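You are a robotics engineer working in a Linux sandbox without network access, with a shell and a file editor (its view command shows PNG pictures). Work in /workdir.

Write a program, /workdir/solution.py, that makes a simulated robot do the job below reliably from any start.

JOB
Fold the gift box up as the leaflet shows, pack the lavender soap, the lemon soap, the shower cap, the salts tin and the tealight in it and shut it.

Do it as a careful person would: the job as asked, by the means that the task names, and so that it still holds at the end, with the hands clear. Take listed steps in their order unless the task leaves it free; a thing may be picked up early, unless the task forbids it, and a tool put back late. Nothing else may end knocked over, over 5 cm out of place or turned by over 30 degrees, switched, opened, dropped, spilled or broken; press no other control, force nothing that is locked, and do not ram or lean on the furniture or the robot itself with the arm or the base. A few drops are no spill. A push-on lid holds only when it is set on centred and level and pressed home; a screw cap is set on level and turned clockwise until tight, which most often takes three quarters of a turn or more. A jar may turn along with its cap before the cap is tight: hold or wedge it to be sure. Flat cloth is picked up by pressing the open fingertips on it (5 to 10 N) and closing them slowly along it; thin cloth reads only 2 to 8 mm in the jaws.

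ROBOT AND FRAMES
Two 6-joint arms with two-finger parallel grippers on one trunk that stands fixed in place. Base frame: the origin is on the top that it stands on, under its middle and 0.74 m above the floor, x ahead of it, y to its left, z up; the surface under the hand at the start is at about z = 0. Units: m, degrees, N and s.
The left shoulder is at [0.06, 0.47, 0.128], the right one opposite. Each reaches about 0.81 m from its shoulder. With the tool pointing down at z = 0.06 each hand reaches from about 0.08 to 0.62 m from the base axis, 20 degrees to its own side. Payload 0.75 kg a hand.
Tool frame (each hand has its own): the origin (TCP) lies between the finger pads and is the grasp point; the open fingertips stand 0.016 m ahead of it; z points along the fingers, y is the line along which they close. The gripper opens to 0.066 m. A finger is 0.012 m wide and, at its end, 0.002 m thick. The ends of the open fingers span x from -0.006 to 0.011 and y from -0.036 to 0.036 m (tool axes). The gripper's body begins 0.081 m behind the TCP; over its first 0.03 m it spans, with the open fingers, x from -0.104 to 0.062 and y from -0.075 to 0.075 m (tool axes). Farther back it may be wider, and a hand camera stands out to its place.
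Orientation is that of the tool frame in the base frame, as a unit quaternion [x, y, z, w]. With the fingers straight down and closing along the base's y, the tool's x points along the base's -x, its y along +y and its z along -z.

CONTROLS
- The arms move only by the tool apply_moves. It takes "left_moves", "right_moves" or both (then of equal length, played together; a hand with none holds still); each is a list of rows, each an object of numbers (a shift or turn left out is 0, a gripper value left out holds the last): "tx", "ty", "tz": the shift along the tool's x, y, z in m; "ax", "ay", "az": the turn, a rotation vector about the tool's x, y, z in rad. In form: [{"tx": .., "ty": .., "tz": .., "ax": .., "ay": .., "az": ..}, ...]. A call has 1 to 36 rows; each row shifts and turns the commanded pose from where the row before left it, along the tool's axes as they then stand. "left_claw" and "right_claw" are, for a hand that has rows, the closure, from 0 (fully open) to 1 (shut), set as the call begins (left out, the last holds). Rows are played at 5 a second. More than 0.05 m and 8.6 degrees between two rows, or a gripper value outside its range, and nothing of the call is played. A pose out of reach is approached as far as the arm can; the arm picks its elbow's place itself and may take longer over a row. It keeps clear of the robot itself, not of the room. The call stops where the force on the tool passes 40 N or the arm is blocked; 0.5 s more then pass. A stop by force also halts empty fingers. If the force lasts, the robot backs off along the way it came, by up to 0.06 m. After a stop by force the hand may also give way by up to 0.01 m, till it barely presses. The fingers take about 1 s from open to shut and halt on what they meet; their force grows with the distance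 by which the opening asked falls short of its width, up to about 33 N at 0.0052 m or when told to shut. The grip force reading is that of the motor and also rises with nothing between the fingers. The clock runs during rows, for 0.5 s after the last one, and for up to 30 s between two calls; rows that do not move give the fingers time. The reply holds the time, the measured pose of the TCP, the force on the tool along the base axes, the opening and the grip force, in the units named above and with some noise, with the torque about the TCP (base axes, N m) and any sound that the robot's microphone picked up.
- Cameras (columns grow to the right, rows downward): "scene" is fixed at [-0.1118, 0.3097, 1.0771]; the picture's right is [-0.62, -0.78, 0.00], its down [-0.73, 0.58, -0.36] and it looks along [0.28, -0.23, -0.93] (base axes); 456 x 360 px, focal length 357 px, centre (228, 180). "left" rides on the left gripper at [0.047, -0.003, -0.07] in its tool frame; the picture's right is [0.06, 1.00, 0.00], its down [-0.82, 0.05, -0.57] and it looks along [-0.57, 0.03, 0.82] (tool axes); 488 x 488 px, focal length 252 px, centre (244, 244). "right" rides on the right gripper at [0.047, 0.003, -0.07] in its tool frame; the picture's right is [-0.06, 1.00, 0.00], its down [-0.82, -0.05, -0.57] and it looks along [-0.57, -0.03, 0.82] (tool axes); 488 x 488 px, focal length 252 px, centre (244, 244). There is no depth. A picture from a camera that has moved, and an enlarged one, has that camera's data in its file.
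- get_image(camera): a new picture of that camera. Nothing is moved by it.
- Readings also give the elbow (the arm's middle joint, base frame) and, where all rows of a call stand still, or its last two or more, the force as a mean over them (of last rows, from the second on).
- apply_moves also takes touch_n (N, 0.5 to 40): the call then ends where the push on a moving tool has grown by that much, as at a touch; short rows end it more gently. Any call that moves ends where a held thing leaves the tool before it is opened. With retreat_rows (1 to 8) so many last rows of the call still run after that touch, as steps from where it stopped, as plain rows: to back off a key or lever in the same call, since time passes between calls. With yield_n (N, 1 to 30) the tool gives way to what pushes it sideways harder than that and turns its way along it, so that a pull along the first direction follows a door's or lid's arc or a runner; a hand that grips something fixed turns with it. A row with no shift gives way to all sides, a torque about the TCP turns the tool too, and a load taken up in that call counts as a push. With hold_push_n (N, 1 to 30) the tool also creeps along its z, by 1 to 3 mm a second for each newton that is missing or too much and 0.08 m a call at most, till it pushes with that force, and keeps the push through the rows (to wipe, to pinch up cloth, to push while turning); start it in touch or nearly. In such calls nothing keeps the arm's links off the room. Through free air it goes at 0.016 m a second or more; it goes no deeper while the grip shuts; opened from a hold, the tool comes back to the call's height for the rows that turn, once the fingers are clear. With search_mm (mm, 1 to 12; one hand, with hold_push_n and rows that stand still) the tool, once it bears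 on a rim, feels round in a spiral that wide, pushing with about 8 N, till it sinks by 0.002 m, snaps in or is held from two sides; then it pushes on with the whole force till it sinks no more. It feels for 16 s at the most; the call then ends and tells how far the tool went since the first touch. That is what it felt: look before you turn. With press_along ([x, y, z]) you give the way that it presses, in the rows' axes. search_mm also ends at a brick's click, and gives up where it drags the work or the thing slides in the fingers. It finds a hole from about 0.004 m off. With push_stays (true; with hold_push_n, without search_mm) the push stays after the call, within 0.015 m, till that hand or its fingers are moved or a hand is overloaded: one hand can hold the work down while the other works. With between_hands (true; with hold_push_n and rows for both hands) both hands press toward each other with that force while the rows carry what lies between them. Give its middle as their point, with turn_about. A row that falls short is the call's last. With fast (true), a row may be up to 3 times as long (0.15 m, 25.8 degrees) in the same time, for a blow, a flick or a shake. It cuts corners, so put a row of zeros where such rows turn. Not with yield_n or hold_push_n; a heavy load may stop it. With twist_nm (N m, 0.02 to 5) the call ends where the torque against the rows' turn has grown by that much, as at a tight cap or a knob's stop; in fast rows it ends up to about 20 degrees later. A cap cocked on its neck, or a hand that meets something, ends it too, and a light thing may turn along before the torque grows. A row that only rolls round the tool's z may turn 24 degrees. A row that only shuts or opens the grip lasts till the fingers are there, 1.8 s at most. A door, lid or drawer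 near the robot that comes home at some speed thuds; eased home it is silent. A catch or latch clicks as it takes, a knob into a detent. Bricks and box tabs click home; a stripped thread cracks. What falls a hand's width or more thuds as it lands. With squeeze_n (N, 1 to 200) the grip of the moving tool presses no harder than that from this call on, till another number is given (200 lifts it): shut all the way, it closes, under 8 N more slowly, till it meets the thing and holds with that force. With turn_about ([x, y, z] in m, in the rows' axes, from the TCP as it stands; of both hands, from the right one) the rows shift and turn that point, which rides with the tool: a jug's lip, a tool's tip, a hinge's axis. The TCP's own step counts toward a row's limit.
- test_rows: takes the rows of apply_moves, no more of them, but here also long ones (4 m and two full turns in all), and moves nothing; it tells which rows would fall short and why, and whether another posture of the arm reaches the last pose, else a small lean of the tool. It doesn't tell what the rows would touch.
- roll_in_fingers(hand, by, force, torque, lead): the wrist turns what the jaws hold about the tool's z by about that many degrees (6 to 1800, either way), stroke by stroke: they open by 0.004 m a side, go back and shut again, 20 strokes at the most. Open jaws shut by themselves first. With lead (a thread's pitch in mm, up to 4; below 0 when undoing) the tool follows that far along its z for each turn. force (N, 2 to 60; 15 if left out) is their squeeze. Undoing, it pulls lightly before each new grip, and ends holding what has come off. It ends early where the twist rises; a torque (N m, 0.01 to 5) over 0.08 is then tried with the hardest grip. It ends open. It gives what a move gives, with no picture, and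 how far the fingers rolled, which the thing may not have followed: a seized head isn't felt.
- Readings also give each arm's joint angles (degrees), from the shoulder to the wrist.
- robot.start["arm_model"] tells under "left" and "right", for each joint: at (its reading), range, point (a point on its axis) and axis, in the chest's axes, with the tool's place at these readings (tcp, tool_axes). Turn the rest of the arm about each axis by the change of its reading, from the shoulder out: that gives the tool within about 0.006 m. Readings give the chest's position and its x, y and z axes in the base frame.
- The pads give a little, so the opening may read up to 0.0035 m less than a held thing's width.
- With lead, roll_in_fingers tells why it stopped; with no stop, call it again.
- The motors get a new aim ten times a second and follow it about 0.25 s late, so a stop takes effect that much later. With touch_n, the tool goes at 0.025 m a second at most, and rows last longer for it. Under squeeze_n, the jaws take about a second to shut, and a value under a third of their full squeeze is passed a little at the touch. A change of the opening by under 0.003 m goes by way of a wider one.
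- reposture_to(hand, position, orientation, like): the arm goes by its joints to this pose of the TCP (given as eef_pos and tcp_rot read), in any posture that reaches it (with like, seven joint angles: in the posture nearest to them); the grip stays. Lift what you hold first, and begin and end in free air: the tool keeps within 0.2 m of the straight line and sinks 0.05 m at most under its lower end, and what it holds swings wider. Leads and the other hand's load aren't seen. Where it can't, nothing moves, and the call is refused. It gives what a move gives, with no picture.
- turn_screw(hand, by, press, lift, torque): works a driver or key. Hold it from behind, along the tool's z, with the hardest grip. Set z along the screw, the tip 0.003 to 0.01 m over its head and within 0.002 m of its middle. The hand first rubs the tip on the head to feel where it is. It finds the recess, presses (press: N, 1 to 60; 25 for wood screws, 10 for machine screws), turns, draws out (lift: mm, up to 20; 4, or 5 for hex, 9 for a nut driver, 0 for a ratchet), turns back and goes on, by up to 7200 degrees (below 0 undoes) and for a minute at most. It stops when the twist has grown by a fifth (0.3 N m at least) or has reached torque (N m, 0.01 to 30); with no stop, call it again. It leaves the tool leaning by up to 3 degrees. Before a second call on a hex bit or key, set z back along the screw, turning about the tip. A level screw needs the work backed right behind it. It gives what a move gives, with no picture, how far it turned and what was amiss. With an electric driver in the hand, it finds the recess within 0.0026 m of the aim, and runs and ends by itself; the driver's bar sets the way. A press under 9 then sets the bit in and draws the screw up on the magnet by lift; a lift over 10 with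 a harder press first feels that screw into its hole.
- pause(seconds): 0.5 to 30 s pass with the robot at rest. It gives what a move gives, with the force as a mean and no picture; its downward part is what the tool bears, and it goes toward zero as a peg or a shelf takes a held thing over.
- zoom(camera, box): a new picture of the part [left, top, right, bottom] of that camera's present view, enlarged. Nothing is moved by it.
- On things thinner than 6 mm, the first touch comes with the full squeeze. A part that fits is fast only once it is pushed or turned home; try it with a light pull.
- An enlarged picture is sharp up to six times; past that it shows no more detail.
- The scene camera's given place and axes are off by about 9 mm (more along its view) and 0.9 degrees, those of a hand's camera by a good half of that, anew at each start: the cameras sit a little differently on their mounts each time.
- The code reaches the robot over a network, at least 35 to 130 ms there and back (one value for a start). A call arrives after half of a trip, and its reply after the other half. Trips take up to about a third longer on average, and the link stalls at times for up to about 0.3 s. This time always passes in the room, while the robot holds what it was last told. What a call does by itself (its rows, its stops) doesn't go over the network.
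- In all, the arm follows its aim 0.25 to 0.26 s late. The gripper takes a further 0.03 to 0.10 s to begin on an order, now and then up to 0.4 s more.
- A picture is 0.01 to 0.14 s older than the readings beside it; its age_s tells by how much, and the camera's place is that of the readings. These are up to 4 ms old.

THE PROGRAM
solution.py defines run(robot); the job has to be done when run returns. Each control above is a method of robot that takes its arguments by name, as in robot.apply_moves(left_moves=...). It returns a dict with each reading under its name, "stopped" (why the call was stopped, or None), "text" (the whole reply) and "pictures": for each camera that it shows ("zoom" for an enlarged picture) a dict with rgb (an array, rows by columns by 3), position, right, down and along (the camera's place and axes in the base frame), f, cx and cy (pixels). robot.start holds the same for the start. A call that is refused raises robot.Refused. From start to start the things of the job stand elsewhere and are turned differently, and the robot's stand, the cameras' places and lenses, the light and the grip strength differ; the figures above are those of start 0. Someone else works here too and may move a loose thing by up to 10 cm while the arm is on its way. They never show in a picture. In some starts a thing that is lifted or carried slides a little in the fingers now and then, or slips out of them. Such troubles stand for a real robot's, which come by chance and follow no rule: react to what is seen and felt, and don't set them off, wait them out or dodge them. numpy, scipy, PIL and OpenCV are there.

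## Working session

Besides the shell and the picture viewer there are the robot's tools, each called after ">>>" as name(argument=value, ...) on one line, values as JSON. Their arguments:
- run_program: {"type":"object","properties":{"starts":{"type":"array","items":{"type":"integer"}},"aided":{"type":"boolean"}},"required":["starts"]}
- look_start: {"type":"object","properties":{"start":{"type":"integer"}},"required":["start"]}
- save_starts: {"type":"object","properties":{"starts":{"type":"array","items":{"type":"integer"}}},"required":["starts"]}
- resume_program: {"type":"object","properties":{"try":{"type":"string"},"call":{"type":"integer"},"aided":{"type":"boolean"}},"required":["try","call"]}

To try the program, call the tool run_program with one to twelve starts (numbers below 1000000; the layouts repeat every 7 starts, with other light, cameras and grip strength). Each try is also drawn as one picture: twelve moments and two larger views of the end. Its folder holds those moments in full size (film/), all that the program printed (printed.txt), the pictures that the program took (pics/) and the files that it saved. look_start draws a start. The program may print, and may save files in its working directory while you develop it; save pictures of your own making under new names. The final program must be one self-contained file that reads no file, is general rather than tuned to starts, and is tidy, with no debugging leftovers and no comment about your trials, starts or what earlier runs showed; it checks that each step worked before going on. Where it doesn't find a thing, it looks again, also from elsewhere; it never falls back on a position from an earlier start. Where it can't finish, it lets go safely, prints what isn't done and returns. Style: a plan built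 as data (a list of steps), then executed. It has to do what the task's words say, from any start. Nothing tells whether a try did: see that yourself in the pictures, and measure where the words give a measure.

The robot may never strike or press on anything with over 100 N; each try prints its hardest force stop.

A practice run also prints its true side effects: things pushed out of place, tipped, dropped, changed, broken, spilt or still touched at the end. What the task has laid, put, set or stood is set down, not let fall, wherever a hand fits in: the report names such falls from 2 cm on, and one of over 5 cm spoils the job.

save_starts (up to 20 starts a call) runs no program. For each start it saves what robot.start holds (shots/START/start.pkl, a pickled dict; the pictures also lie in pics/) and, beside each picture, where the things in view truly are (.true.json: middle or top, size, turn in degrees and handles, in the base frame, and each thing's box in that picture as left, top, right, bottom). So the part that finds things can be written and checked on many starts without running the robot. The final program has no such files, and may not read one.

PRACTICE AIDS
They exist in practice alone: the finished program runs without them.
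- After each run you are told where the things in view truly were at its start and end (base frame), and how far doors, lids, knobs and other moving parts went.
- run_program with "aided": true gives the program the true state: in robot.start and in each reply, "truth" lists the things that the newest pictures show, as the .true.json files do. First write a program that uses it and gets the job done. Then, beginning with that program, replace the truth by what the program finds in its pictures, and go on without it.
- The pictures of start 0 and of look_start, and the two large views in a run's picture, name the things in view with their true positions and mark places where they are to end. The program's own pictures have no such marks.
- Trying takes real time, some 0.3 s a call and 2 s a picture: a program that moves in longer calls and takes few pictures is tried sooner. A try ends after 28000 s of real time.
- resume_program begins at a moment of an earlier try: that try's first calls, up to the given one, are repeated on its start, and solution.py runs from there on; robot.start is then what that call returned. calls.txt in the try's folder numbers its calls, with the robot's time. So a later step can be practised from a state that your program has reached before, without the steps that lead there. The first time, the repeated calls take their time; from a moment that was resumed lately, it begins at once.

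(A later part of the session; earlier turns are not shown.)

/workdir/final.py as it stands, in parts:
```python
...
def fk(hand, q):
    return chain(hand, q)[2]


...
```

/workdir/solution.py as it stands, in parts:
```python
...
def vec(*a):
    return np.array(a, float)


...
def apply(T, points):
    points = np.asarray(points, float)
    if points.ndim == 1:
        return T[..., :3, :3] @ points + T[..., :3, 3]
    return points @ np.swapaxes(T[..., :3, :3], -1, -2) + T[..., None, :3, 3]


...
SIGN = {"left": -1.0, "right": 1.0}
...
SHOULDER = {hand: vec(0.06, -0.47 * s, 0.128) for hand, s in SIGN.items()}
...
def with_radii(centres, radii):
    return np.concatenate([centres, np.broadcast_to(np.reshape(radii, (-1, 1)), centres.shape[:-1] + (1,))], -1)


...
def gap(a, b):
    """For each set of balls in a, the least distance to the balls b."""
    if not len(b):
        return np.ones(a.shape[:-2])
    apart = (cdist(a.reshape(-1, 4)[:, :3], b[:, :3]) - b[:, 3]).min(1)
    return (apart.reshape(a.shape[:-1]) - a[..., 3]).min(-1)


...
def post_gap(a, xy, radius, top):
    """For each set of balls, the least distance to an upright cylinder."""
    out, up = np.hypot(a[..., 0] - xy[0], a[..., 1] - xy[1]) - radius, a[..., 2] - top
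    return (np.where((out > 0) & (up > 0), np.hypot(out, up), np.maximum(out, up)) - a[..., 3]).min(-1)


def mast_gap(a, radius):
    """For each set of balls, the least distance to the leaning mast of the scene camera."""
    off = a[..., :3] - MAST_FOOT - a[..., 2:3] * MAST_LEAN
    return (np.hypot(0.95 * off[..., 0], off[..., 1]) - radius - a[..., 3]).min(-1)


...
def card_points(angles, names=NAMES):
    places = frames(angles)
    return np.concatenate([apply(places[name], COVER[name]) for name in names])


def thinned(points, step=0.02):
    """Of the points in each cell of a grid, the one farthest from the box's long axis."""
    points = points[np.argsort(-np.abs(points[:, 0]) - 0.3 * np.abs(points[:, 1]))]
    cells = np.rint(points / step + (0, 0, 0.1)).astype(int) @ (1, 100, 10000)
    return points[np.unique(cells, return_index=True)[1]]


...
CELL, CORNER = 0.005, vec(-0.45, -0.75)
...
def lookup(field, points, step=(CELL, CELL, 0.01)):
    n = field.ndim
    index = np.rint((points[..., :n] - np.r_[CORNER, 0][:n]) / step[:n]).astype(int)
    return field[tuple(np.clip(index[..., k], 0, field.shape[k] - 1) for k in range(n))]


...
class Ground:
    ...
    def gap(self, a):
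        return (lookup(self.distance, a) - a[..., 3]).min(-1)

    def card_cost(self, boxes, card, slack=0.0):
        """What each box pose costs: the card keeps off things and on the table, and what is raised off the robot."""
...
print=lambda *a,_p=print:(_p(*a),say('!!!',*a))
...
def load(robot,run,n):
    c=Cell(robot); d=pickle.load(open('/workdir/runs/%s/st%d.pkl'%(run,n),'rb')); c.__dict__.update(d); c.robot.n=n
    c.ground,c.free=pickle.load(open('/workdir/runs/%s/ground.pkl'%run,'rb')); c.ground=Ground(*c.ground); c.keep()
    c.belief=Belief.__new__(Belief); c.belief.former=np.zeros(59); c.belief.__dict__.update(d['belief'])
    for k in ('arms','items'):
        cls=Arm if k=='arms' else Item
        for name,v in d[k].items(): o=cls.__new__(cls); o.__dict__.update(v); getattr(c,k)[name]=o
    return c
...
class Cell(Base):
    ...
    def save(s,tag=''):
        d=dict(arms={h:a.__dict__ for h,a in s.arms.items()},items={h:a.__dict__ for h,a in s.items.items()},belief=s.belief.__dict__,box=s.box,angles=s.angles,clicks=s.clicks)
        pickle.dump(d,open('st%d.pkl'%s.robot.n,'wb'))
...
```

```bash
cd /workdir && echo "== 0"; awk '/^  2[4-9][0-9] |SLIDE|PART|GRASP/' runs/083_start0/log.txt | awk 'f||/^  24/{f=1;print} /^  29[0-9]/{exit}' | cut -c1-150; echo "== 5"; grep -n -e SLIDE -e PART -e GRASP -e '!!!' runs/083_start5/log.txt | cut -c1-150 | head -30; echo; awk '/^  18[5-9] /{f=1} f{print} /^  21[2-9] /{exit}' runs/083_start5/log.txt | cut -c1-150
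```

```text
== 0
  240 r t637 at -412 303 5 err -2.7 -1.3 0.7 F -1 -2 0 w60.3    
  241 r t640 at -410 302 71 err -0.6 -1.7 1.6 F -2 -2 0 w60.3    
GRASP tealight right to 490 -230
  243 r t651 at -302 287 64 err 1.7 -0.3 -1.4 F 0 0 -1 w66.2    
  245 r t653 at -305 287 34 err -0.4 -0.3 -0.8 F 0 0 0 w66.2    
  246 r t654 at -304 288 4 err -0.2 0.1 -1.1 F 0 -2 0 w66.2    
  247 r t657 at -305 288 4 err -0.7 0.4 -1.1 F -2 -3 0 w36.7    
  248 r t660 at -462 253 72 err -0.2 -0.9 2.4 F 2 2 -2 w36.7    
  251 r t662 at -462 255 19 err -0.6 1.1 -0.9 F 2 1 0 w36.7    
  252 r t664 at -462 255 4 err 0 1.1 -0.9 F 0 -1 7 w36.7    
  253 r t666 at -464 252 6 err -1.5 -1.4 1 F -1 -1 -1 w47.4    
  254 r t668 at -462 254 72 err 0.1 0.2 2 F 2 0 -2 w47.4    
  257 l t677 at -54 2 36 err 1 1.9 -1.9 F 1 -2 0 w0.0    
  258 r t682 at -52 230 30 err 3.5 -0.3 -6.8 F 0 -3 -1 w0.2    
  261 l t685 at -52 -2 4 err 3 -2.3 0.7 F 4 -11 13 w0.0    
  261 r t685 at -54 234 4 err 0.7 3.4 1.1 F 0 11 25 w0.2    
  262 l t686 at -52 -2 4 err 3 -2.2 0.7 F 4 -9 23 w0.0    
  262 r t686 at -54 234 4 err 0.7 3.5 1.1 F 0 9 35 w0.2    
SLIDE to 177 -15 173
  263 l t688 at 33 -94 5 err 104.3 -109.8 1.6 F 1 -4 0 w0.0 stopped in row 5 (right hand): the force on the tool passed its limit at 40 N (the reading
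  263 r t688 at 47 139 4 err 120.6 -106.6 1.4 F -1 -3 2 w0.2 stopped in row 5 (right hand): the force on the tool passed its limit at 40 N (the readin
  264 l t691 at 30 -92 78 err -2.5 1.4 3.6 F 0 -1 -2 w0.0    
  265 r t693 at 51 136 79 err 3.4 -3 5.1 F 0 0 -1 w0.2    
  268 l t703 at 58 -89 74 err -2.4 0.2 2.4 F 1 1 1 w36.0    
  269 r t707 at -61 -4 46 err 3.3 -3.8 8 F -1 -3 1 w0.2    
  272 l t716 at 60 -29 143 err -1.7 1.8 1.3 F 0 0 -1 w36.0    
  273 r t719 at -63 58 108 err 1.9 -0.1 0.1 F 0 -2 -2 w0.2    
  275 r t730 at -54 229 38 err 1 -0.9 1.5 F 2 -4 -1 w0.2    
  277 l t739 at -56 2 39 err -0.8 2.1 0.6 F -1 2 1 w0.0    
  280 l t742 at -53 -2 4 err 2.4 -1.9 1.1 F 3 -3 14 w0.0    
  280 r t742 at -54 232 4 err 0.9 1.4 1.1 F 0 7 16 w0.2    
  281 l t744 at -52 -2 4 err 2.4 -1.9 1.1 F 4 -9 18 w0.0    
  281 r t744 at -54 232 4 err 0.8 1.4 1.1 F 1 4 28 w0.2    
SLIDE to 177 -15 173
  284 l t764 at -77 16 4 err -6.6 0 1.3 F 0 -5 4 w0.0    
  284 r t764 at -75 246 3 err -2 -0.4 0.3 F 0 -5 14 w0.2    
  285 l t766 at -72 19 41 err -1.3 2.5 3.5 F -2 4 -1 w0.0    
  285 r t766 at -72 245 37 err 1.3 -1.3 -1 F 0 -1 -1 w0.2    
  288 l t772 at 0 1 39 err -0.3 0.8 0.7 F -2 4 0 w0.0    
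  291 l t775 at 0 -1 4 err 0.1 -1.1 0.7 F 1 0 6 w0.0    
== 5
17:PART side- fold_flap 27 t93 real120 right box 126 205 151 e(2 -3 -0.5)
46:GRASP tealight right to 190 -290
64:SLIDE to 116 150 150
71:PART side+ fold_flap 78 t218 real302 left box 119 156 150 e(0 -1 -0.6)
106:PART front ear- tuck_ear 108 t290 real411 left box 119 158 151 e(1 1 -0.3)
122:PART back ear- tuck_ear 123 t326 real460 right box 123 159 150 e(4 1 -0.8)
135:GRASP shower cap right to 470 -330
149:GRASP tealight right to 470 -250
163:GRASP lemon soap right to 450 -170
177:GRASP lavender soap right to 470 -410
191:GRASP salts tin right to 530 -210
212:SLIDE to 176 0 180
221:PART front ear+ tuck_ear 215 t581 real858 left box 196 17 176 e(-2 -2 0.1)
241:SLIDE to 164 -50 172
250:PART back ear+ tuck_ear 242 t646 real959 right box 172 -45 173 e(3 -1 -0.3)
267:PART front stand_front 257 t685 real1012 left box 169 -46 173 e(0 -1 -0.0)
304:PART front roll_front 288 t738 real1095 left box 168 -44 173 e(-2 0 -0.5)
328:PART wing- fold_flap 309 t786 real1155 right box 171 -42 173 e(2 1 -0.5)
361:PART wing+ fold_flap 338 t847 real1236 right box 171 -44 173 e(2 -2 0.1)
367:!!! fold the lid's wings and flap up: stopped in row 5 (left hand): the force on the tool passed its limit at 46 N (the readings are from after th
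379:PART wing+ fold_flap 351 t883 real1278 right box 169 -40 174 e(0 2 0.6)
414:SLIDE to 176 50 180
423:PART flap fold_flap 388 t972 real1408 right box 184 17 174 e(1 1 0.0)
429:!!! fold the lid's wings and flap up: stopped in row 5 (right hand): the force on the tool passed its limit at 41 N (the readings are from after t
441:PART flap fold_flap 401 t1010 real1450 right box 184 9 174 e(-1 0 -0.0)
470:PART shower cap pack 424 t1050 real1512  box 183 7 174 e(-3 1 0.4)
472:GRASP shower cap right to 234 32
488:PART lavender soap pack 440 t1082 real1552  box 187 7 174 e(2 0 0.0)
489:GRASP lavender soap right to 233 -34
504:PART lemon soap pack 453 t1108 real1582  box 186 8 174 e(1 1 0.0)

  185 r t496 at -577 335 6 err 0.4 -1.3 0.9 F 1 1 1 w52.4    
  186 r t499 at -577 334 71 err 0.1 -2.2 1 F -2 -2 -1 w52.4    
 * sees True 0.83 lav(1 2 0 -0)
GRASP salts tin right to 530 -210
  188 r t512 at -196 202 64 err -2.2 -0.1 -1 F 0 -3 1 w65.9    
 * sees True 0.99 sal(0 -2 0 0)
  190 r t514 at -195 202 36 err -1.2 0.1 0.5 F -1 0 1 w65.9    
  191 r t516 at -195 203 5 err -1.2 0.7 0.2 F 0 0 1 w65.9    
  192 r t518 at -194 201 6 err -0.6 -1.3 1.1 F 1 1 0 w48.8    
  193 r t522 at -533 128 76 err 0.7 -1.1 5.8 F -1 -2 1 w48.8    
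 * 195 right x2 0.95 box 122 160 152 e(1 0 -0.4) 1s
 * sees True 1.00 sal(0 2 5 0)
  196 r t525 at -536 131 20 err -0.3 0.3 -0.7 F -1 0 0 w48.8    
  197 r t526 at -536 130 10 err 0.2 -0.4 4 F 3 5 1 w48.8    
  198 r t528 at -535 131 5 err 0.7 0.3 -0.5 F 1 2 0 w59.7    
  199 r t530 at -536 130 72 err 0.1 -0.8 0.9 F 0 -1 -2 w59.9    
 * sees True 0.79 sal(0 0 0 0)
  201 l t534 at 1 45 41 err 0.8 0 3.1 F 2 -2 0 w0.0    
  202 r t541 at -60 270 34 err -5.1 0.4 -3.6 F -1 0 1 w0.1    
 * 204 left x2 0.92 box 122 160 152 e(1 0 -0.4) side-=81~1(84.1) 1s
  205 l t545 at 1 44 3 err 1.4 -0.8 0.1 F 2 -3 11 w0.0    
  205 r t545 at -59 271 2 err -3.3 1.3 -1.4 F -2 5 16 w0.1    
  206 l t546 at 1 44 3 err 1.4 -0.8 0.2 F 3 -4 23 w0.0    
  206 r t546 at -59 271 2 err -3.3 1.2 -1.4 F -3 1 12 w0.1    
SLIDE to 176 0 180
  209 l t565 at -15 71 6 err -2.1 2.7 2.8 F 1 -1 0 w0.0    
  209 r t565 at -89 284 5 err -4.2 -4.1 1.5 F -2 -9 14 w0.1    
  210 l t567 at -12 69 44 err 1.1 0.6 5.5 F 1 -3 -2 w0.0    
  210 r t567 at -85 286 37 err 0.1 -2.9 -1.1 F -1 0 -2 w0.1    
 * 212 left x2 0.91 box 198 18 176 e(0 -1 0.0) side+=93~2(83.7) 2s
  213 l t574 at 134 -122 74 err 1.2 0.9 1.8 F -1 1 -1 w36.0    
```

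```bash
cd /workdir && cat > tmp/t11.py <<'E'
import sys; sys.path.insert(0,'/workdir'); sys.path.insert(0,'/workdir/tmp')
from solution import *
import solution as S, pickle
class R:
    Refused=Exception
    start=pickle.load(open('/workdir/shots/0/start.pkl','rb'))
def get(run,n): return load(R,run,n)
if __name__=='__main__':
  from PIL import Image
  ims=[]
  for run,n in (('083_start0',254),('083_start5',199),('083_start2',246)):
    c=get(run,n); card=thinned(card_points(c.angles))
    a=with_radii(apply(c.box[None],card),0.002); h=a[:,card[:,2]>0.008]
    print(run,[c.ground.card_cost(c.box[None],card,s)[0] for s in (0.003,0.01,0.03)],'things',c.ground.gap(a),'table',lookup(c.ground.table,a).min(-1)+0.07,'mast',mast_gap(h,0.02),[post_gap(h,SHOULDER[x],0.075,1) for x in SIGN])
    t,H=c.ground.maps; im=np.zeros(t.shape+(3,),'u1'); im[t]=90; im[H>=0]=np.c_[np.clip(120+H[H>=0]*600,0,255),0*H[H>=0],0*H[H>=0]]
    p=np.rint((a[0,:,:2]-CORNER)/CELL).astype(int); im[p[:,0],p[:,1]]=(0,255,200)
    p=np.rint((vec(0.32,-0.11)-CORNER)/CELL).astype(int); im[p[0],p[1]]=255
    ims.append(im[::-1,::-1][20:200])
  Image.fromarray(np.concatenate(ims,1)).resize((1800,360),0).save('/workdir/tmp/a.png')
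E
cd tmp && python3 t11.py; cat ../src/find.py | sed -n 1,157p | grep -n -A28 'def map_things'
```

```text
083_start0 [np.float64(0.5683457927946701), np.float64(0.5683457927946701), np.float64(0.5683457927946701)] things [0.108] table [0.055] mast [0.0391] [array([0.1875]), array([0.4006])]
083_start5 [np.float64(0.4116106068714559), np.float64(0.4116106068714559), np.float64(0.4116106068714559)] things [0.033] table [0.03] mast [0.0818] [array([0.0477]), array([0.4373])]
083_start2 [np.float64(0.5621916284130122), np.float64(0.5621916284130122), np.float64(0.5621916284130122)] things [0.0786] table [0.095] mast [0.0719] [array([0.0327]), array([0.4821])]
140:def map_things(views, table, known, middle):
141-    """How high things stand that are not known; a large one is taken to slope back, away from the middle."""
142-    masks, inner = [], ~known & (depth(table) > 0.02)
143-    for view in views:
144-        sharp = cv2.morphologyEx(np.log(view.rgb.min(2) + 20), cv2.MORPH_GRADIENT, disc(3)) > 0.13
145-        marks = from_above(view, np.maximum(sharp, view.teal) * cv2.erode(view.clear, disc(5))) > 0.4
146-        masks.append(morph(marks & inner, cv2.MORPH_CLOSE, 11))
147-    things, traces = (morph((share(views, masks) > least) & inner, cv2.MORPH_OPEN, 5) for least in (0.55, 0.3))
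148-    labels, _ = ndimage.label(things)
149-    large = things & (np.bincount(labels.ravel())[labels] > 300)
150-    large = traces & morph(large, cv2.MORPH_DILATE, 61) & (depth(~things | large) > 0.04) | large
151-    groups, count = ndimage.label(morph(large, cv2.MORPH_DILATE, 31))
152-    height = np.where(morph(things, cv2.MORPH_DILATE, 3), 0.05, -1.0)
153-    for k in range(1, count + 1):
154-        cells = morph(hull(large & (groups == k)), cv2.MORPH_DILATE, 3)
155-        ahead = (GRID[cells] - middle) @ COMPASS.T
156-        height[cells] = np.minimum(0.06 + 1.4 * (ahead[:, ahead.min(0).argmax()] - ahead.min(0).max()), 0.3)
157-    return height
```

View /workdir/tmp/a.png

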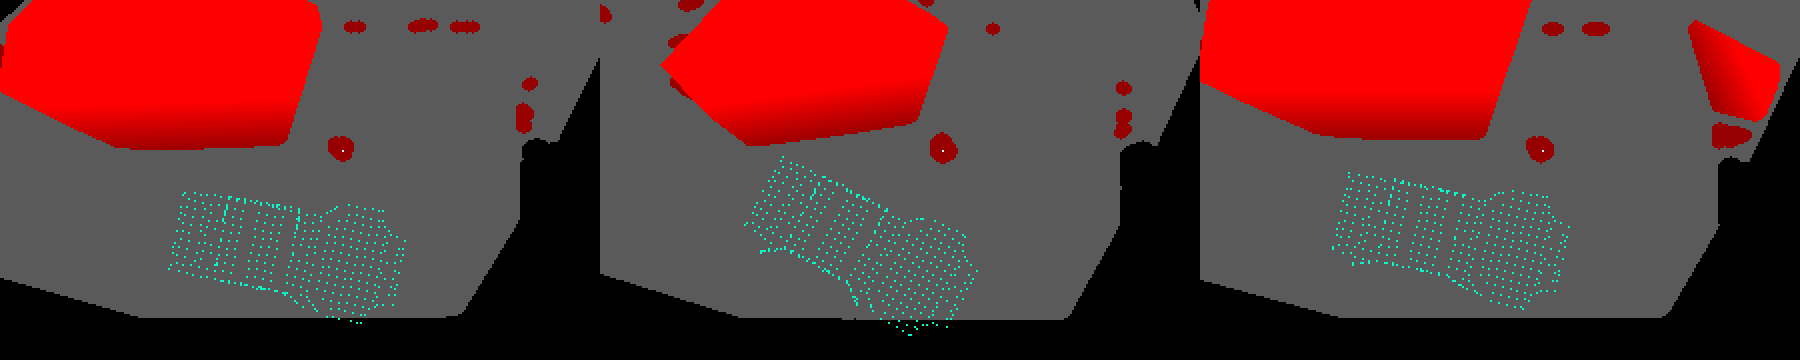

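```bash
cd /workdir && for r in 0 2 5; do grep -B16 'limit at 4' runs/083_start$r/log.txt | grep -v '^!!!' | cut -c1-125 | awk '!s[$0]++' ; echo ======; done | head -130
```

```text
  55 l t174 at -1 -4 4 err -0.8 -3.5 1.5 F -2 -9 21 w0.0    
  55 r t174 at -55 273 3 err 0 2.8 0 F 1 6 12 w0.0    
  56 l t176 at -1 -4 5 err -0.8 -3.5 1.6 F -1 -11 32 w0.0    
  56 r t176 at -55 273 3 err 0 2.8 0.1 F 0 3 21 w0.0    
SLIDE to 80 175 165
  57 l t179 at -6 -2 4 err -2.8 -1.2 1.5 F 3 0 3 w0.0    
  57 r t179 at -48 274 4 err 1.7 2.8 0.7 F -4 1 7 w0.0    
  58 l t181 at -5 1 40 err -1.9 1.3 2.4 F -1 1 0 w0.0    
  58 r t181 at -50 271 37 err 0.3 0.2 -0.9 F 0 1 -1 w0.0    
 * 60 left x2 0.97 box 66 174 170 e(4 2 -0.0) 5s
  61 l t190 at 132 -74 35 err -1.7 -2.2 -2.5 F 1 0 -1 w65.4    
  62 r t195 at -20 -49 40 err -0.4 1.4 0.6 F -1 3 0 w0.0    
 * 63 left x1 0.84 box 64 169 170 e(2 -3 0.2) inner=6~9(-0.0) 1s
PART side+ fold_flap 63 t195 real285 left box 64 169 170 e(2 -3 0.2)
  64 r t198 at -21 -51 3 err -0.5 -0.6 -1 F 1 -8 7 w0.0    
  65 r t199 at -21 -49 3 err -0.7 0.9 -0.9 F 1 -8 12 w0.0    
  66 l t201 at 127 -76 5 err -1.3 -3.6 2.2 F -3 1 5 w65.4 stopped in row 6 (left hand): the force on the tool passed its limi
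--
  248 r t660 at -462 253 72 err -0.2 -0.9 2.4 F 2 2 -2 w36.7    
 * 250 right x2 0.98 box 84 106 169 e(0 -1 0.2) 1s
 * sees False 0.43 tea(2 3 -1 0)
  251 r t662 at -462 255 19 err -0.6 1.1 -0.9 F 2 1 0 w36.7    
  252 r t664 at -462 255 4 err 0 1.1 -0.9 F 0 -1 7 w36.7    
  253 r t666 at -464 252 6 err -1.5 -1.4 1 F -1 -1 -1 w47.4    
  254 r t668 at -462 254 72 err 0.1 0.2 2 F 2 0 -2 w47.4    
 * sees True 1.00 tea(3 3 0 0)
  257 l t677 at -54 2 36 err 1 1.9 -1.9 F 1 -2 0 w0.0    
  258 r t682 at -52 230 30 err 3.5 -0.3 -6.8 F 0 -3 -1 w0.2    
 * 260 left x2 0.97 box 85 106 169 e(1 -1 0.1) 1s
  261 l t685 at -52 -2 4 err 3 -2.3 0.7 F 4 -11 13 w0.0    
  261 r t685 at -54 234 4 err 0.7 3.4 1.1 F 0 11 25 w0.2    
  262 l t686 at -52 -2 4 err 3 -2.2 0.7 F 4 -9 23 w0.0    
  262 r t686 at -54 234 4 err 0.7 3.5 1.1 F 0 9 35 w0.2    
SLIDE to 177 -15 173
  263 l t688 at 33 -94 5 err 104.3 -109.8 1.6 F 1 -4 0 w0.0 stopped in row 5 (right hand): the force on the tool passed its l
  263 r t688 at 47 139 4 err 120.6 -106.6 1.4 F -1 -3 2 w0.2 stopped in row 5 (right hand): the force on the tool passed its 
======
  77 l t199 at 120 37 3 err -1.7 -0.3 -0.1 F 10 -6 0 w65.9    
  78 l t200 at 120 36 5 err -1.8 -0.5 -1 F 9 -1 -2 w65.9    
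  79 l t201 at 120 37 5 err -1.6 -0.2 -1.1 F 3 0 -2 w65.9    
  80 l t203 at 130 38 5 err -2.2 1.2 -0.4 F -1 2 0 w65.9    
  81 l t205 at 127 36 2 err -1.6 -0.6 -0.4 F 0 -4 9 w65.8    
  82 l t207 at 120 37 3 err -1.7 0 0.2 F 10 -3 0 w65.9    
  82 r t207 at -22 26 0 err -2.3 1.2 -4.5 F -4 -4 22 w0.2    
  83 l t208 at 120 37 3 err -2 0 0.2 F 12 -2 -2 w65.9    
  84 l t211 at 107 38 42 err -2.2 0.8 0.7 F 10 1 -3 w65.9    
 * 85 left x1 0.90 box 100 196 151 e(1 2 0.5) back ear-=179~3(-0.6) 1s
  86 l t214 at 129 38 31 err -0.6 0.7 0.2 F 0 0 0 w65.9    
  86 r t214 at -22 27 1 err -2.3 1.4 -4.3 F 0 2 10 w0.2    
  87 l t216 at 114 39 5 err -3 1.7 0.7 F 4 0 -1 w65.9    
  87 r t216 at -23 28 1 err -2.5 2 -4.3 F 3 -9 16 w0.2    
  88 l t218 at 95 37 40 err 7.5 0.4 -7.9 F 12 4 -17 w66.0    
  89 l t220 at 108 37 38 err 1.5 0.6 -4.5 F 3 4 -13 w26.7    
  90 l t222 at 97 37 36 err 42.1 0.3 14.1 F 1 1 -3 w26.4 stopped in row 5 (right hand): the force on the tool passed its limi
======
  326 l t814 at 20 183 9 err -0.7 -0.2 2.5 F 0 5 15 w0.0    
  327 r t816 at -81 213 38 err -1.3 -1.3 -2.1 F -3 1 -1 w66.0    
  328 r t817 at -100 212 33 err -0.4 -1.7 -1.8 F -2 -1 -2 w25.8    
  329 r t820 at -56 213 18 err -0.4 -1.1 0 F -2 2 5 w26.2    
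  331 r t830 at -98 211 70 err -1.4 -2.7 -1.3 F 0 -2 -1 w26.2    
 * 332 right x1 0.94 box 169 -42 173 e(0 2 -0.2) side-=83~3(88.7) 1s
RESULT wing- 100.6~0.6 98.9 OK
 * 333 scene x1 0.95 box 164 -42 174 e(-5 2 1.0) 0s
  334 l t833 at 15 186 50 err -1.6 1.2 8.8 F -2 9 0 w0.0    
  336 r t842 at 116 209 34 err -4.6 -1 -3.7 F 1 1 0 w65.9    
  337 l t847 at -21 187 42 err -1.2 1.7 3.1 F -1 5 1 w0.0    
 * 338 right x1 0.91 box 171 -44 173 e(2 -2 0.1) 0s
PART wing+ fold_flap 338 t847 real1236 right box 171 -44 173 e(2 -2 0.1)
  339 l t849 at -20 186 8 err 0.1 0.6 4 F 0 -4 3 w0.0    
  340 l t850 at -20 185 8 err 0.1 0.4 3.8 F 1 1 10 w0.0    
  341 r t852 at 114 211 1 err -1.6 1.2 -1.5 F -1 6 14 w65.6    
  342 r t854 at 110 210 2 err 1.1 0 -1 F -1 1 6 w65.5 stopped in row 5 (left hand): the force on the tool passed its limit at
  342 l t854 at -20 185 9 err 0 0.4 4.7 F 2 -6 0 w0.0 stopped in row 5 (left hand): the force on the tool passed its limit at
--
  380 r t953 at -52 192 4 err 3 2.1 0.9 F 2 5 20 w0.0    
  381 l t954 at 1 -5 5 err 0.7 -4.7 1.7 F 2 -7 24 w0.0    
  381 r t954 at -52 192 4 err 2.9 2.1 0.8 F 5 8 23 w0.0    
SLIDE to 176 50 180
  382 l t959 at -2 -19 4 err -0.6 -4.5 1.1 F 0 8 12 w0.0    
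  382 r t959 at -57 171 4 err 1.2 -4.1 1.2 F 0 0 1 w0.0    
  383 l t961 at -1 -17 36 err 0.1 -3.1 -1.9 F 0 4 -1 w0.0    
  383 r t961 at -57 175 40 err 1.5 -0.5 2.2 F -1 -2 -2 w0.0    
 * 385 left x2 0.84 box 180 31 175 e(2 0 -0.2) front=88~1(89.6) side-=83~3(88.7) 1s
  386 r t966 at -35 340 39 err 2.4 -0.1 0 F -1 0 1 w65.8    
  387 l t972 at -31 157 36 err -1.1 -2.8 -2.5 F 0 0 0 w0.0    
 * 388 right x1 0.89 box 184 17 174 e(1 1 0.0) side-=83~3(88.7) wing-=95~1(95.1) 1s
PART flap fold_flap 388 t972 real1408 right box 184 17 174 e(1 1 0.0)
  389 l t976 at -31 158 5 err -1.2 -1.9 1.3 F 3 -7 2 w0.0    
  390 l t977 at -31 158 5 err -1.2 -1.9 1.1 F 1 -5 17 w0.0    
  391 r t979 at -36 335 8 err 1.5 -0.4 3.8 F 3 4 27 w65.8    
  392 r t980 at -37 335 7 err 1.1 6.4 3.6 F -3 1 12 w65.8 stopped in row 5 (right hand): the force on the tool passed its lim
  392 l t980 at -31 158 5 err -1.3 -1.7 1.1 F -1 0 4 w0.0 stopped in row 5 (right hand): the force on the tool passed its lim
======
```

```bash
cd /workdir && cat tmp/t10.py | head -40; cat src/view.py | sed -n 1,153p | grep -n -A45 'def make_rims\|def visible_rims' | head -90; python3 tmp/t10.py 083_start2:67 083_start2:182 083_start2:198 083_start2:314
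```

```text
# overlay of the true folds on recorded pictures: args run:call ...
import os; os.environ['OPENBLAS_NUM_THREADS']='1'
import pickle,sys,glob,time,re
sys.path.insert(0,'/workdir/tmp')
exec(compile(open('/workdir/solution.py').read(),'/workdir/solution.py','exec')); import builtins; print=builtins.print
ims=[]; rng=np.random.default_rng(1)
for a in sys.argv[1:]:
    run,n=a.split(':'); n=int(n); D='/workdir/runs/'+run; T={}
    for c in sorted(int(re.findall(r'pic(\d+)',f)[0]) for f in glob.glob(D+'/pic*.pkl')):
        if c<=n: cam,pic,fresh=pickle.load(open(f'{D}/pic{c}.pkl','rb')); T.update(hinge_truth(fresh))
    m=n-1
    while not os.path.exists(f'{D}/st{m}.pkl'): m-=1
    d=pickle.load(open(f'{D}/st{m}.pkl','rb')); B=Belief.__new__(Belief); B.__dict__.update(d['belief']); B.former=B.x.copy(); arms={}
    for h,v in d['arms'].items(): o=Arm.__new__(Arm); o.__dict__.update(v); arms[h]=o
    truth=vec(*[T.get(h,0) for h in HINGES]); B.set(FOLDS,truth,.5); B.blur(BOX,(.003,.003,1))
    v=B.view(cam,pic); v.hide(np.concatenate([MAST]+[x.balls for h,x in arms.items() if h!=cam]))
    if cam in SIGN: v.hide_fingers(B.tool(v,B.x),arms[cam].width)
    x,P,(score,found,due)=B.fit(v,rng,False); B.aim(v,x)
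    print(a,cam,'%.0f'%score,{k:(int(f),int(u),round(T.get(k,0))) for k,f,u in zip(NAMES,found,due) if u})
    im=np.ascontiguousarray(pic['rgb'][...,::-1]); im=np.uint8(im*(0.6+0.4*v.clear[...,None]))
    uv,nn,J=B.edges(v,x,visible_rims(v,B.places(x))); f=find_steps(v.tint,v.teal,v.clear,uv,nn,np.full(len(uv),3.5))[1]
    for u,o in zip(uv,f): cv2.circle(im,tuple(np.int32((u-.5)*16)),28,(0,255,255) if o else (0,0,255),-1,cv2.LINE_AA,4)
    cv2.putText(im,a[4:],(4,14),0,.5,(255,0,255),1); ims.append(cv2.resize(im,(400,400),interpolation=cv2.INTER_AREA))
while len(ims)%3 and len(ims)>3: ims.append(0*ims[0])
cv2.imwrite('/workdir/tmp/a.png',np.vstack([np.hstack(ims[k:k+3]) for k in range(0,len(ims),3)]))
143:def visible_rims(view, places):
144-    """The pieces of the card's edges where teal ends in this view, turned so that their normals point away from it."""
145-    uv, normals = view.normals(*rim_points(places, RIMS))
146-    seen = np.flatnonzero(sample(view.clear, uv + vec(-3.5, 3.5)[:, None, None] * normals).min(0) > 0.9)
147-    probes = uv[seen] + vec(-1, 1, -2.6, 2.6)[:, None, None] * normals[seen]
148-    distance, teal = (a.reshape(4, -1) for a in cast(places, view.pose[:3, 3], view.rays(probes).reshape(-1, 3)))
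149-    own = (rim_points(places, RIMS[seen])[0] - view.pose[:3, 3]) @ view.pose[:3, 2]
150-    good = (teal[0] != teal[1]) & (teal[:2] == teal[2:]).all(0) & (distance.min(0) > own - 0.02)
151-    rims = RIMS[seen[good]]
152-    rims[teal[1, good], 4:] *= -1
153-    return rims
083_start2:67 right 509 {'inner': (13, 14, 0), 'side-': (59, 59, 84), 'front ear-': (9, 9, -1), 'back ear-': (5, 5, -1)}
083_start2:182 left 406 {'lid': (2, 2, 0), 'flap': (16, 16, 0), 'side-': (19, 19, 84), 'back ear-': (19, 19, -1), 'wing-': (42, 42, 1)}
083_start2:198 left 583 {'front': (1, 1, 0), 'side-': (50, 50, 84), 'back ear-': (31, 31, 0), 'wing-': (31, 31, 1)}
083_start2:314 scene 60 {'floor': (0, 26, 0), 'front': (0, 30, 0), 'top': (0, 2, 0), 'inner': (0, 96, 0), 'back': (4, 6, 0), 'lid': (6, 10, 0), 'flap': (26, 70, 0), 'side+': (0, 23, 139), 'front ear+': (3, 19, -12), 'back ear+': (9, 21, -21), 'wing+': (0, 58, 1), 'side-': (3, 53, 84), 'front ear-': (0, 6, 86), 'back ear-': (15, 20, 0), 'wing-': (4, 56, 1)}
```

View /workdir/tmp/a.png

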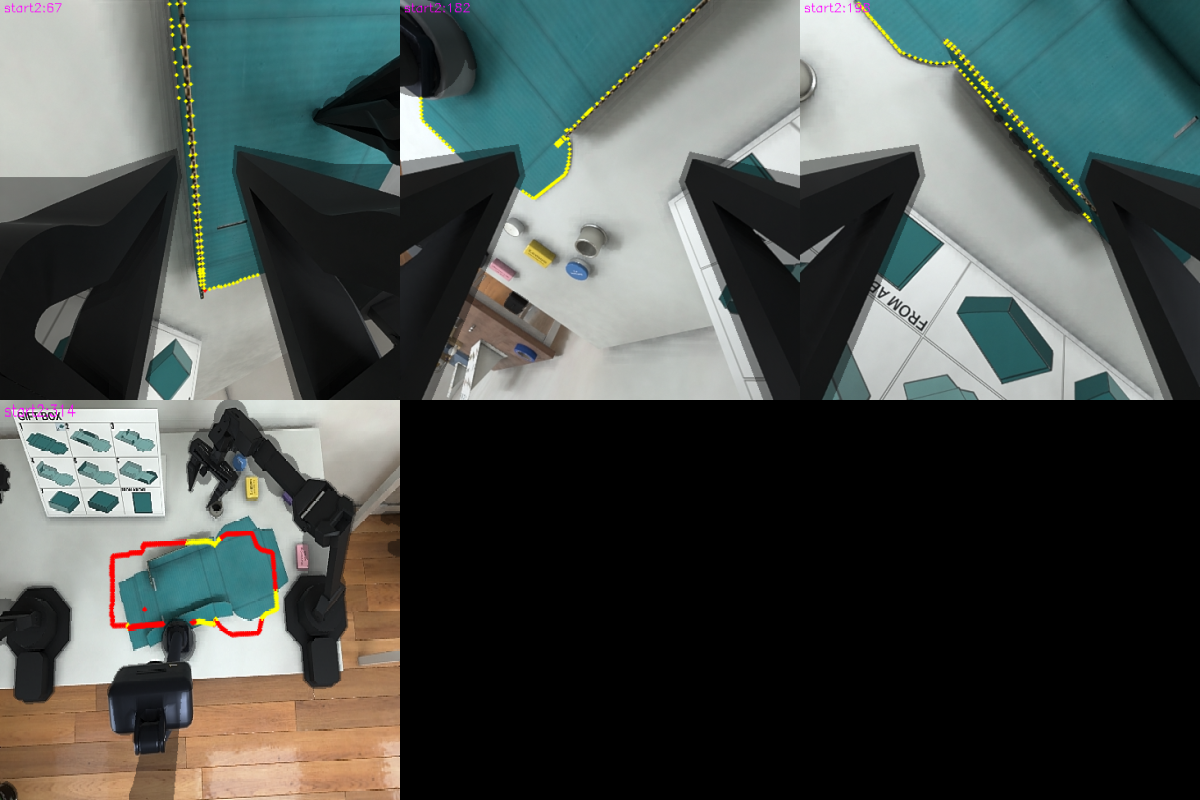

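```bash
cd /workdir && sed -n 1,158p src/kin.py | grep -n -e STIFF -e 'LOW' -e 'HIGH' ; cat > tmp/t12.py <<'E'
import sys,glob,pickle,re,os; sys.path.insert(0,'/workdir')
from final import *
rows=[]
for D in sorted(glob.glob('/workdir/runs/08[23]_*')):
    for f in glob.glob(D+'/st*.pkl'):
        d=pickle.load(open(f,'rb')); n=int(re.findall(r'st(\d+).pkl',f)[0])
        for h,v in d['arms'].items():
            if np.allclose(v['push'],(0,0,-12)) and os.path.exists(D+'/st%d.pkl'%(n-1)):
                p=pickle.load(open(D+'/st%d.pkl'%(n-1),'rb'))['arms'][h]
                if np.allclose(p['push'],(0,0,-3)):
                    T=fk(h,v['q']+v['offset']); A=fk(h,v['goal']+v['offset']); r=np.linalg.norm(T[:2,3]-SHOULDER[h][:2])
                    rows.append((r,v['q'][2],(T-A)[2,3]*1000,p['force'][2],v['force'][2],np.linalg.norm(v['force'])))
R=np.array(sorted(rows)); print(len(R))
for c in np.array_split(R,12): print('r %.2f-%.2f elbow %.0f..%.0f ez %.1f+-%.1f F1 %.0f+-%.0f F2 %.0f+-%.0f |F| %.0f max %.0f corr %.2f slope %.1f'%(c[0,0],c[-1,0],c[:,1].min(),c[:,1].max(),c[:,2].mean(),c[:,2].std(),c[:,3].mean(),c[:,3].std(),c[:,4].mean(),c[:,4].std(),c[:,5].mean(),c[:,5].max(),np.corrcoef(c[:,2],c[:,4])[0,1],np.polyfit(c[:,2],c[:,4],1)[0]))
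for run,n,h in (('083_start5',341,'left'),('083_start2',89,'right'),('083_start0',262,'right')):
    v=pickle.load(open('/workdir/runs/%s/st%d.pkl'%(run,n),'rb'))['arms'][h]; print(run,v['q'].round(),v['push'],v['firmness'],v['force'],v['bias'].round(2))
E
python3 tmp/t12.py
```

```text
98:LOW, HIGH = vec(-150, -90, 20, -110, 12, -172), vec(150, 68, 172, 110, 123, 172)
99:STIFFNESS = vec(2.5, 3.0, 4.0, 0.8, 1.5, 0.5)  # N m per degree
144:    sink = levers[..., 2] / STIFFNESS
178
r 0.15-0.28 elbow 133..153 ez -0.5+-0.7 F1 9+-7 F2 12+-9 |F| 12 max 25 corr 0.53 slope 6.4
r 0.28-0.31 elbow 127..141 ez -0.1+-0.7 F1 11+-6 F2 15+-8 |F| 16 max 34 corr 0.89 slope 9.8
r 0.31-0.36 elbow 114..139 ez -0.3+-1.0 F1 11+-7 F2 17+-8 |F| 18 max 36 corr 0.69 slope 5.5
r 0.36-0.38 elbow 110..132 ez -0.6+-0.9 F1 10+-4 F2 13+-7 |F| 13 max 27 corr 0.79 slope 5.9
r 0.38-0.41 elbow 102..135 ez -0.1+-0.8 F1 9+-3 F2 16+-5 |F| 17 max 25 corr 0.79 slope 5.0
r 0.41-0.46 elbow 88..126 ez -0.7+-0.9 F1 7+-3 F2 13+-5 |F| 13 max 24 corr 0.66 slope 3.5
r 0.47-0.50 elbow 77..88 ez -0.3+-1.1 F1 7+-4 F2 13+-4 |F| 14 max 21 corr 0.39 slope 1.6
r 0.50-0.54 elbow 62..98 ez -0.7+-1.6 F1 5+-3 F2 13+-5 |F| 14 max 25 corr 0.64 slope 1.9
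r 0.55-0.56 elbow 51..95 ez -1.8+-1.5 F1 7+-3 F2 10+-4 |F| 11 max 19 corr 0.87 slope 2.1
r 0.57-0.60 elbow 35..89 ez -1.2+-1.2 F1 5+-4 F2 14+-5 |F| 14 max 21 corr 0.49 slope 1.9
r 0.60-0.63 elbow 33..75 ez -1.1+-1.8 F1 5+-3 F2 15+-4 |F| 16 max 23 corr 0.29 slope 0.7
r 0.64-0.70 elbow 32..61 ez -0.7+-2.4 F1 5+-3 F2 12+-3 |F| 14 max 22 corr 0.35 slope 0.5
083_start5 [78. 63. 32. 11. 54. 69.] [ -0.  -0. -12.] 1.25 [-1.1  1.1 12. ] [ 0.   -0.18 -0.9  -0.6   0.64  0.51]
083_start2 [ 83.  54.  46.   4.  66. 154.] [  0.   0. -14.] 1.25 [ 5.8  1.9 15.6] [-0.    0.31  0.52 -0.96 -0.21 -0.08]
083_start0 [ 86.  10. 120.  -5.  52.   7.] [ -0.  -0. -12.] 1.0 [-1.4 -9.3 35.2] [ 0.31 -0.1   0.84 -1.11  0.03  1.09]
```

```bash
cd /workdir && rm -rf old/src_083 && cp -r src old/src_083 && sed -n 1,22p src/kin.py && grep -n 'def blend' -A12 src/kin.py && grep -n 'def flat' -A5 src/kin.py && cat tmp/sub.py dry.sh && grep -n firmness src/*.py
```

```text
import collections
import contextlib
import copy
import functools
import itertools

import cv2
import numpy as np
from scipy import ndimage
from scipy.spatial import cKDTree
from scipy.spatial.distance import cdist
from scipy.spatial.transform import Rotation

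# ---------------------------------------------------------------- poses (4 x 4, may be stacked)
X, Y, Z = np.eye(3)
NONE = np.zeros(3)


def vec(*a):
    return np.array(a, float)


83:def blend(a, b, step=0.03, swing=6.0):
84-    """Poses on the straight way from a to b, without a."""
85-    w, shift = logm(a[:3, :3].T @ b[:3, :3]), b[:3, 3] - a[:3, 3]
86-    n = max(1, int(np.ceil(max(np.linalg.norm(shift) / step, np.degrees(np.linalg.norm(w)) / swing) - 1e-6)))
87-    return [pose(a[:3, 3] + shift * k / n, a[:3, :3] @ expm(w * k / n)) for k in range(1, n + 1)]
88-
89-
90-def close_to(a, b, distance, degrees):
91-    return len(blend(a, b, distance, degrees)) == 1
92-
93-
94-# ---------------------------------------------------------------- kinematics
95-SIGN = {"left": -1.0, "right": 1.0}
64:def flat(x, y, yaw):
65-    return pose(np.stack([x, y, 0 * x], -1), turn(2, yaw))
66-
67-
68-def yaw_of(T):
69-    return angle_of(T[..., 1, 0], T[..., 0, 0])
def sub(f,a,b,n=1):
    f='/workdir/src/'+f+'.py'; s=open(f).read(); assert a in s,(f,a); open(f,'w').write(s.replace(a,b) if n==0 else s.replace(a,b,n))
def between(f,a,b,new):
    f='/workdir/src/'+f+'.py'; s=open(f).read(); i=s.index(a); j=s.index(b,i+1) if b else len(s); open(f,'w').write(s[:i]+new+s[j:])
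# dry runs on the stand-in robot
for n in ${@:-4 0}; do (timeout 560 python3 tmp/fake.py $n > /tmp/o$n 2>&1; echo "== $n"; tail -5 /tmp/o$n | cut -c1-200; grep -A30 Traceback /tmp/fake$n/log.txt | grep -v '\^' | tail -7 | cut -c1-170) & done; wait
src/arm.py:25:        self.firmness = 1.0
src/arm.py:70:        self.push, before, push = push, self.push, push * (1, 1, self.firmness)
src/arm.py:76:            force = push if k else (push + before * (1, 1, self.firmness)) / 2
src/arm.py:93:        miss, self.firmness = self.q - self.goal, 1.0
src/motion.py:65:            self.arms[hand].firmness *= np.clip(15 / max(self.arms[hand].force[2], 1), 0.7, 1.25)
```

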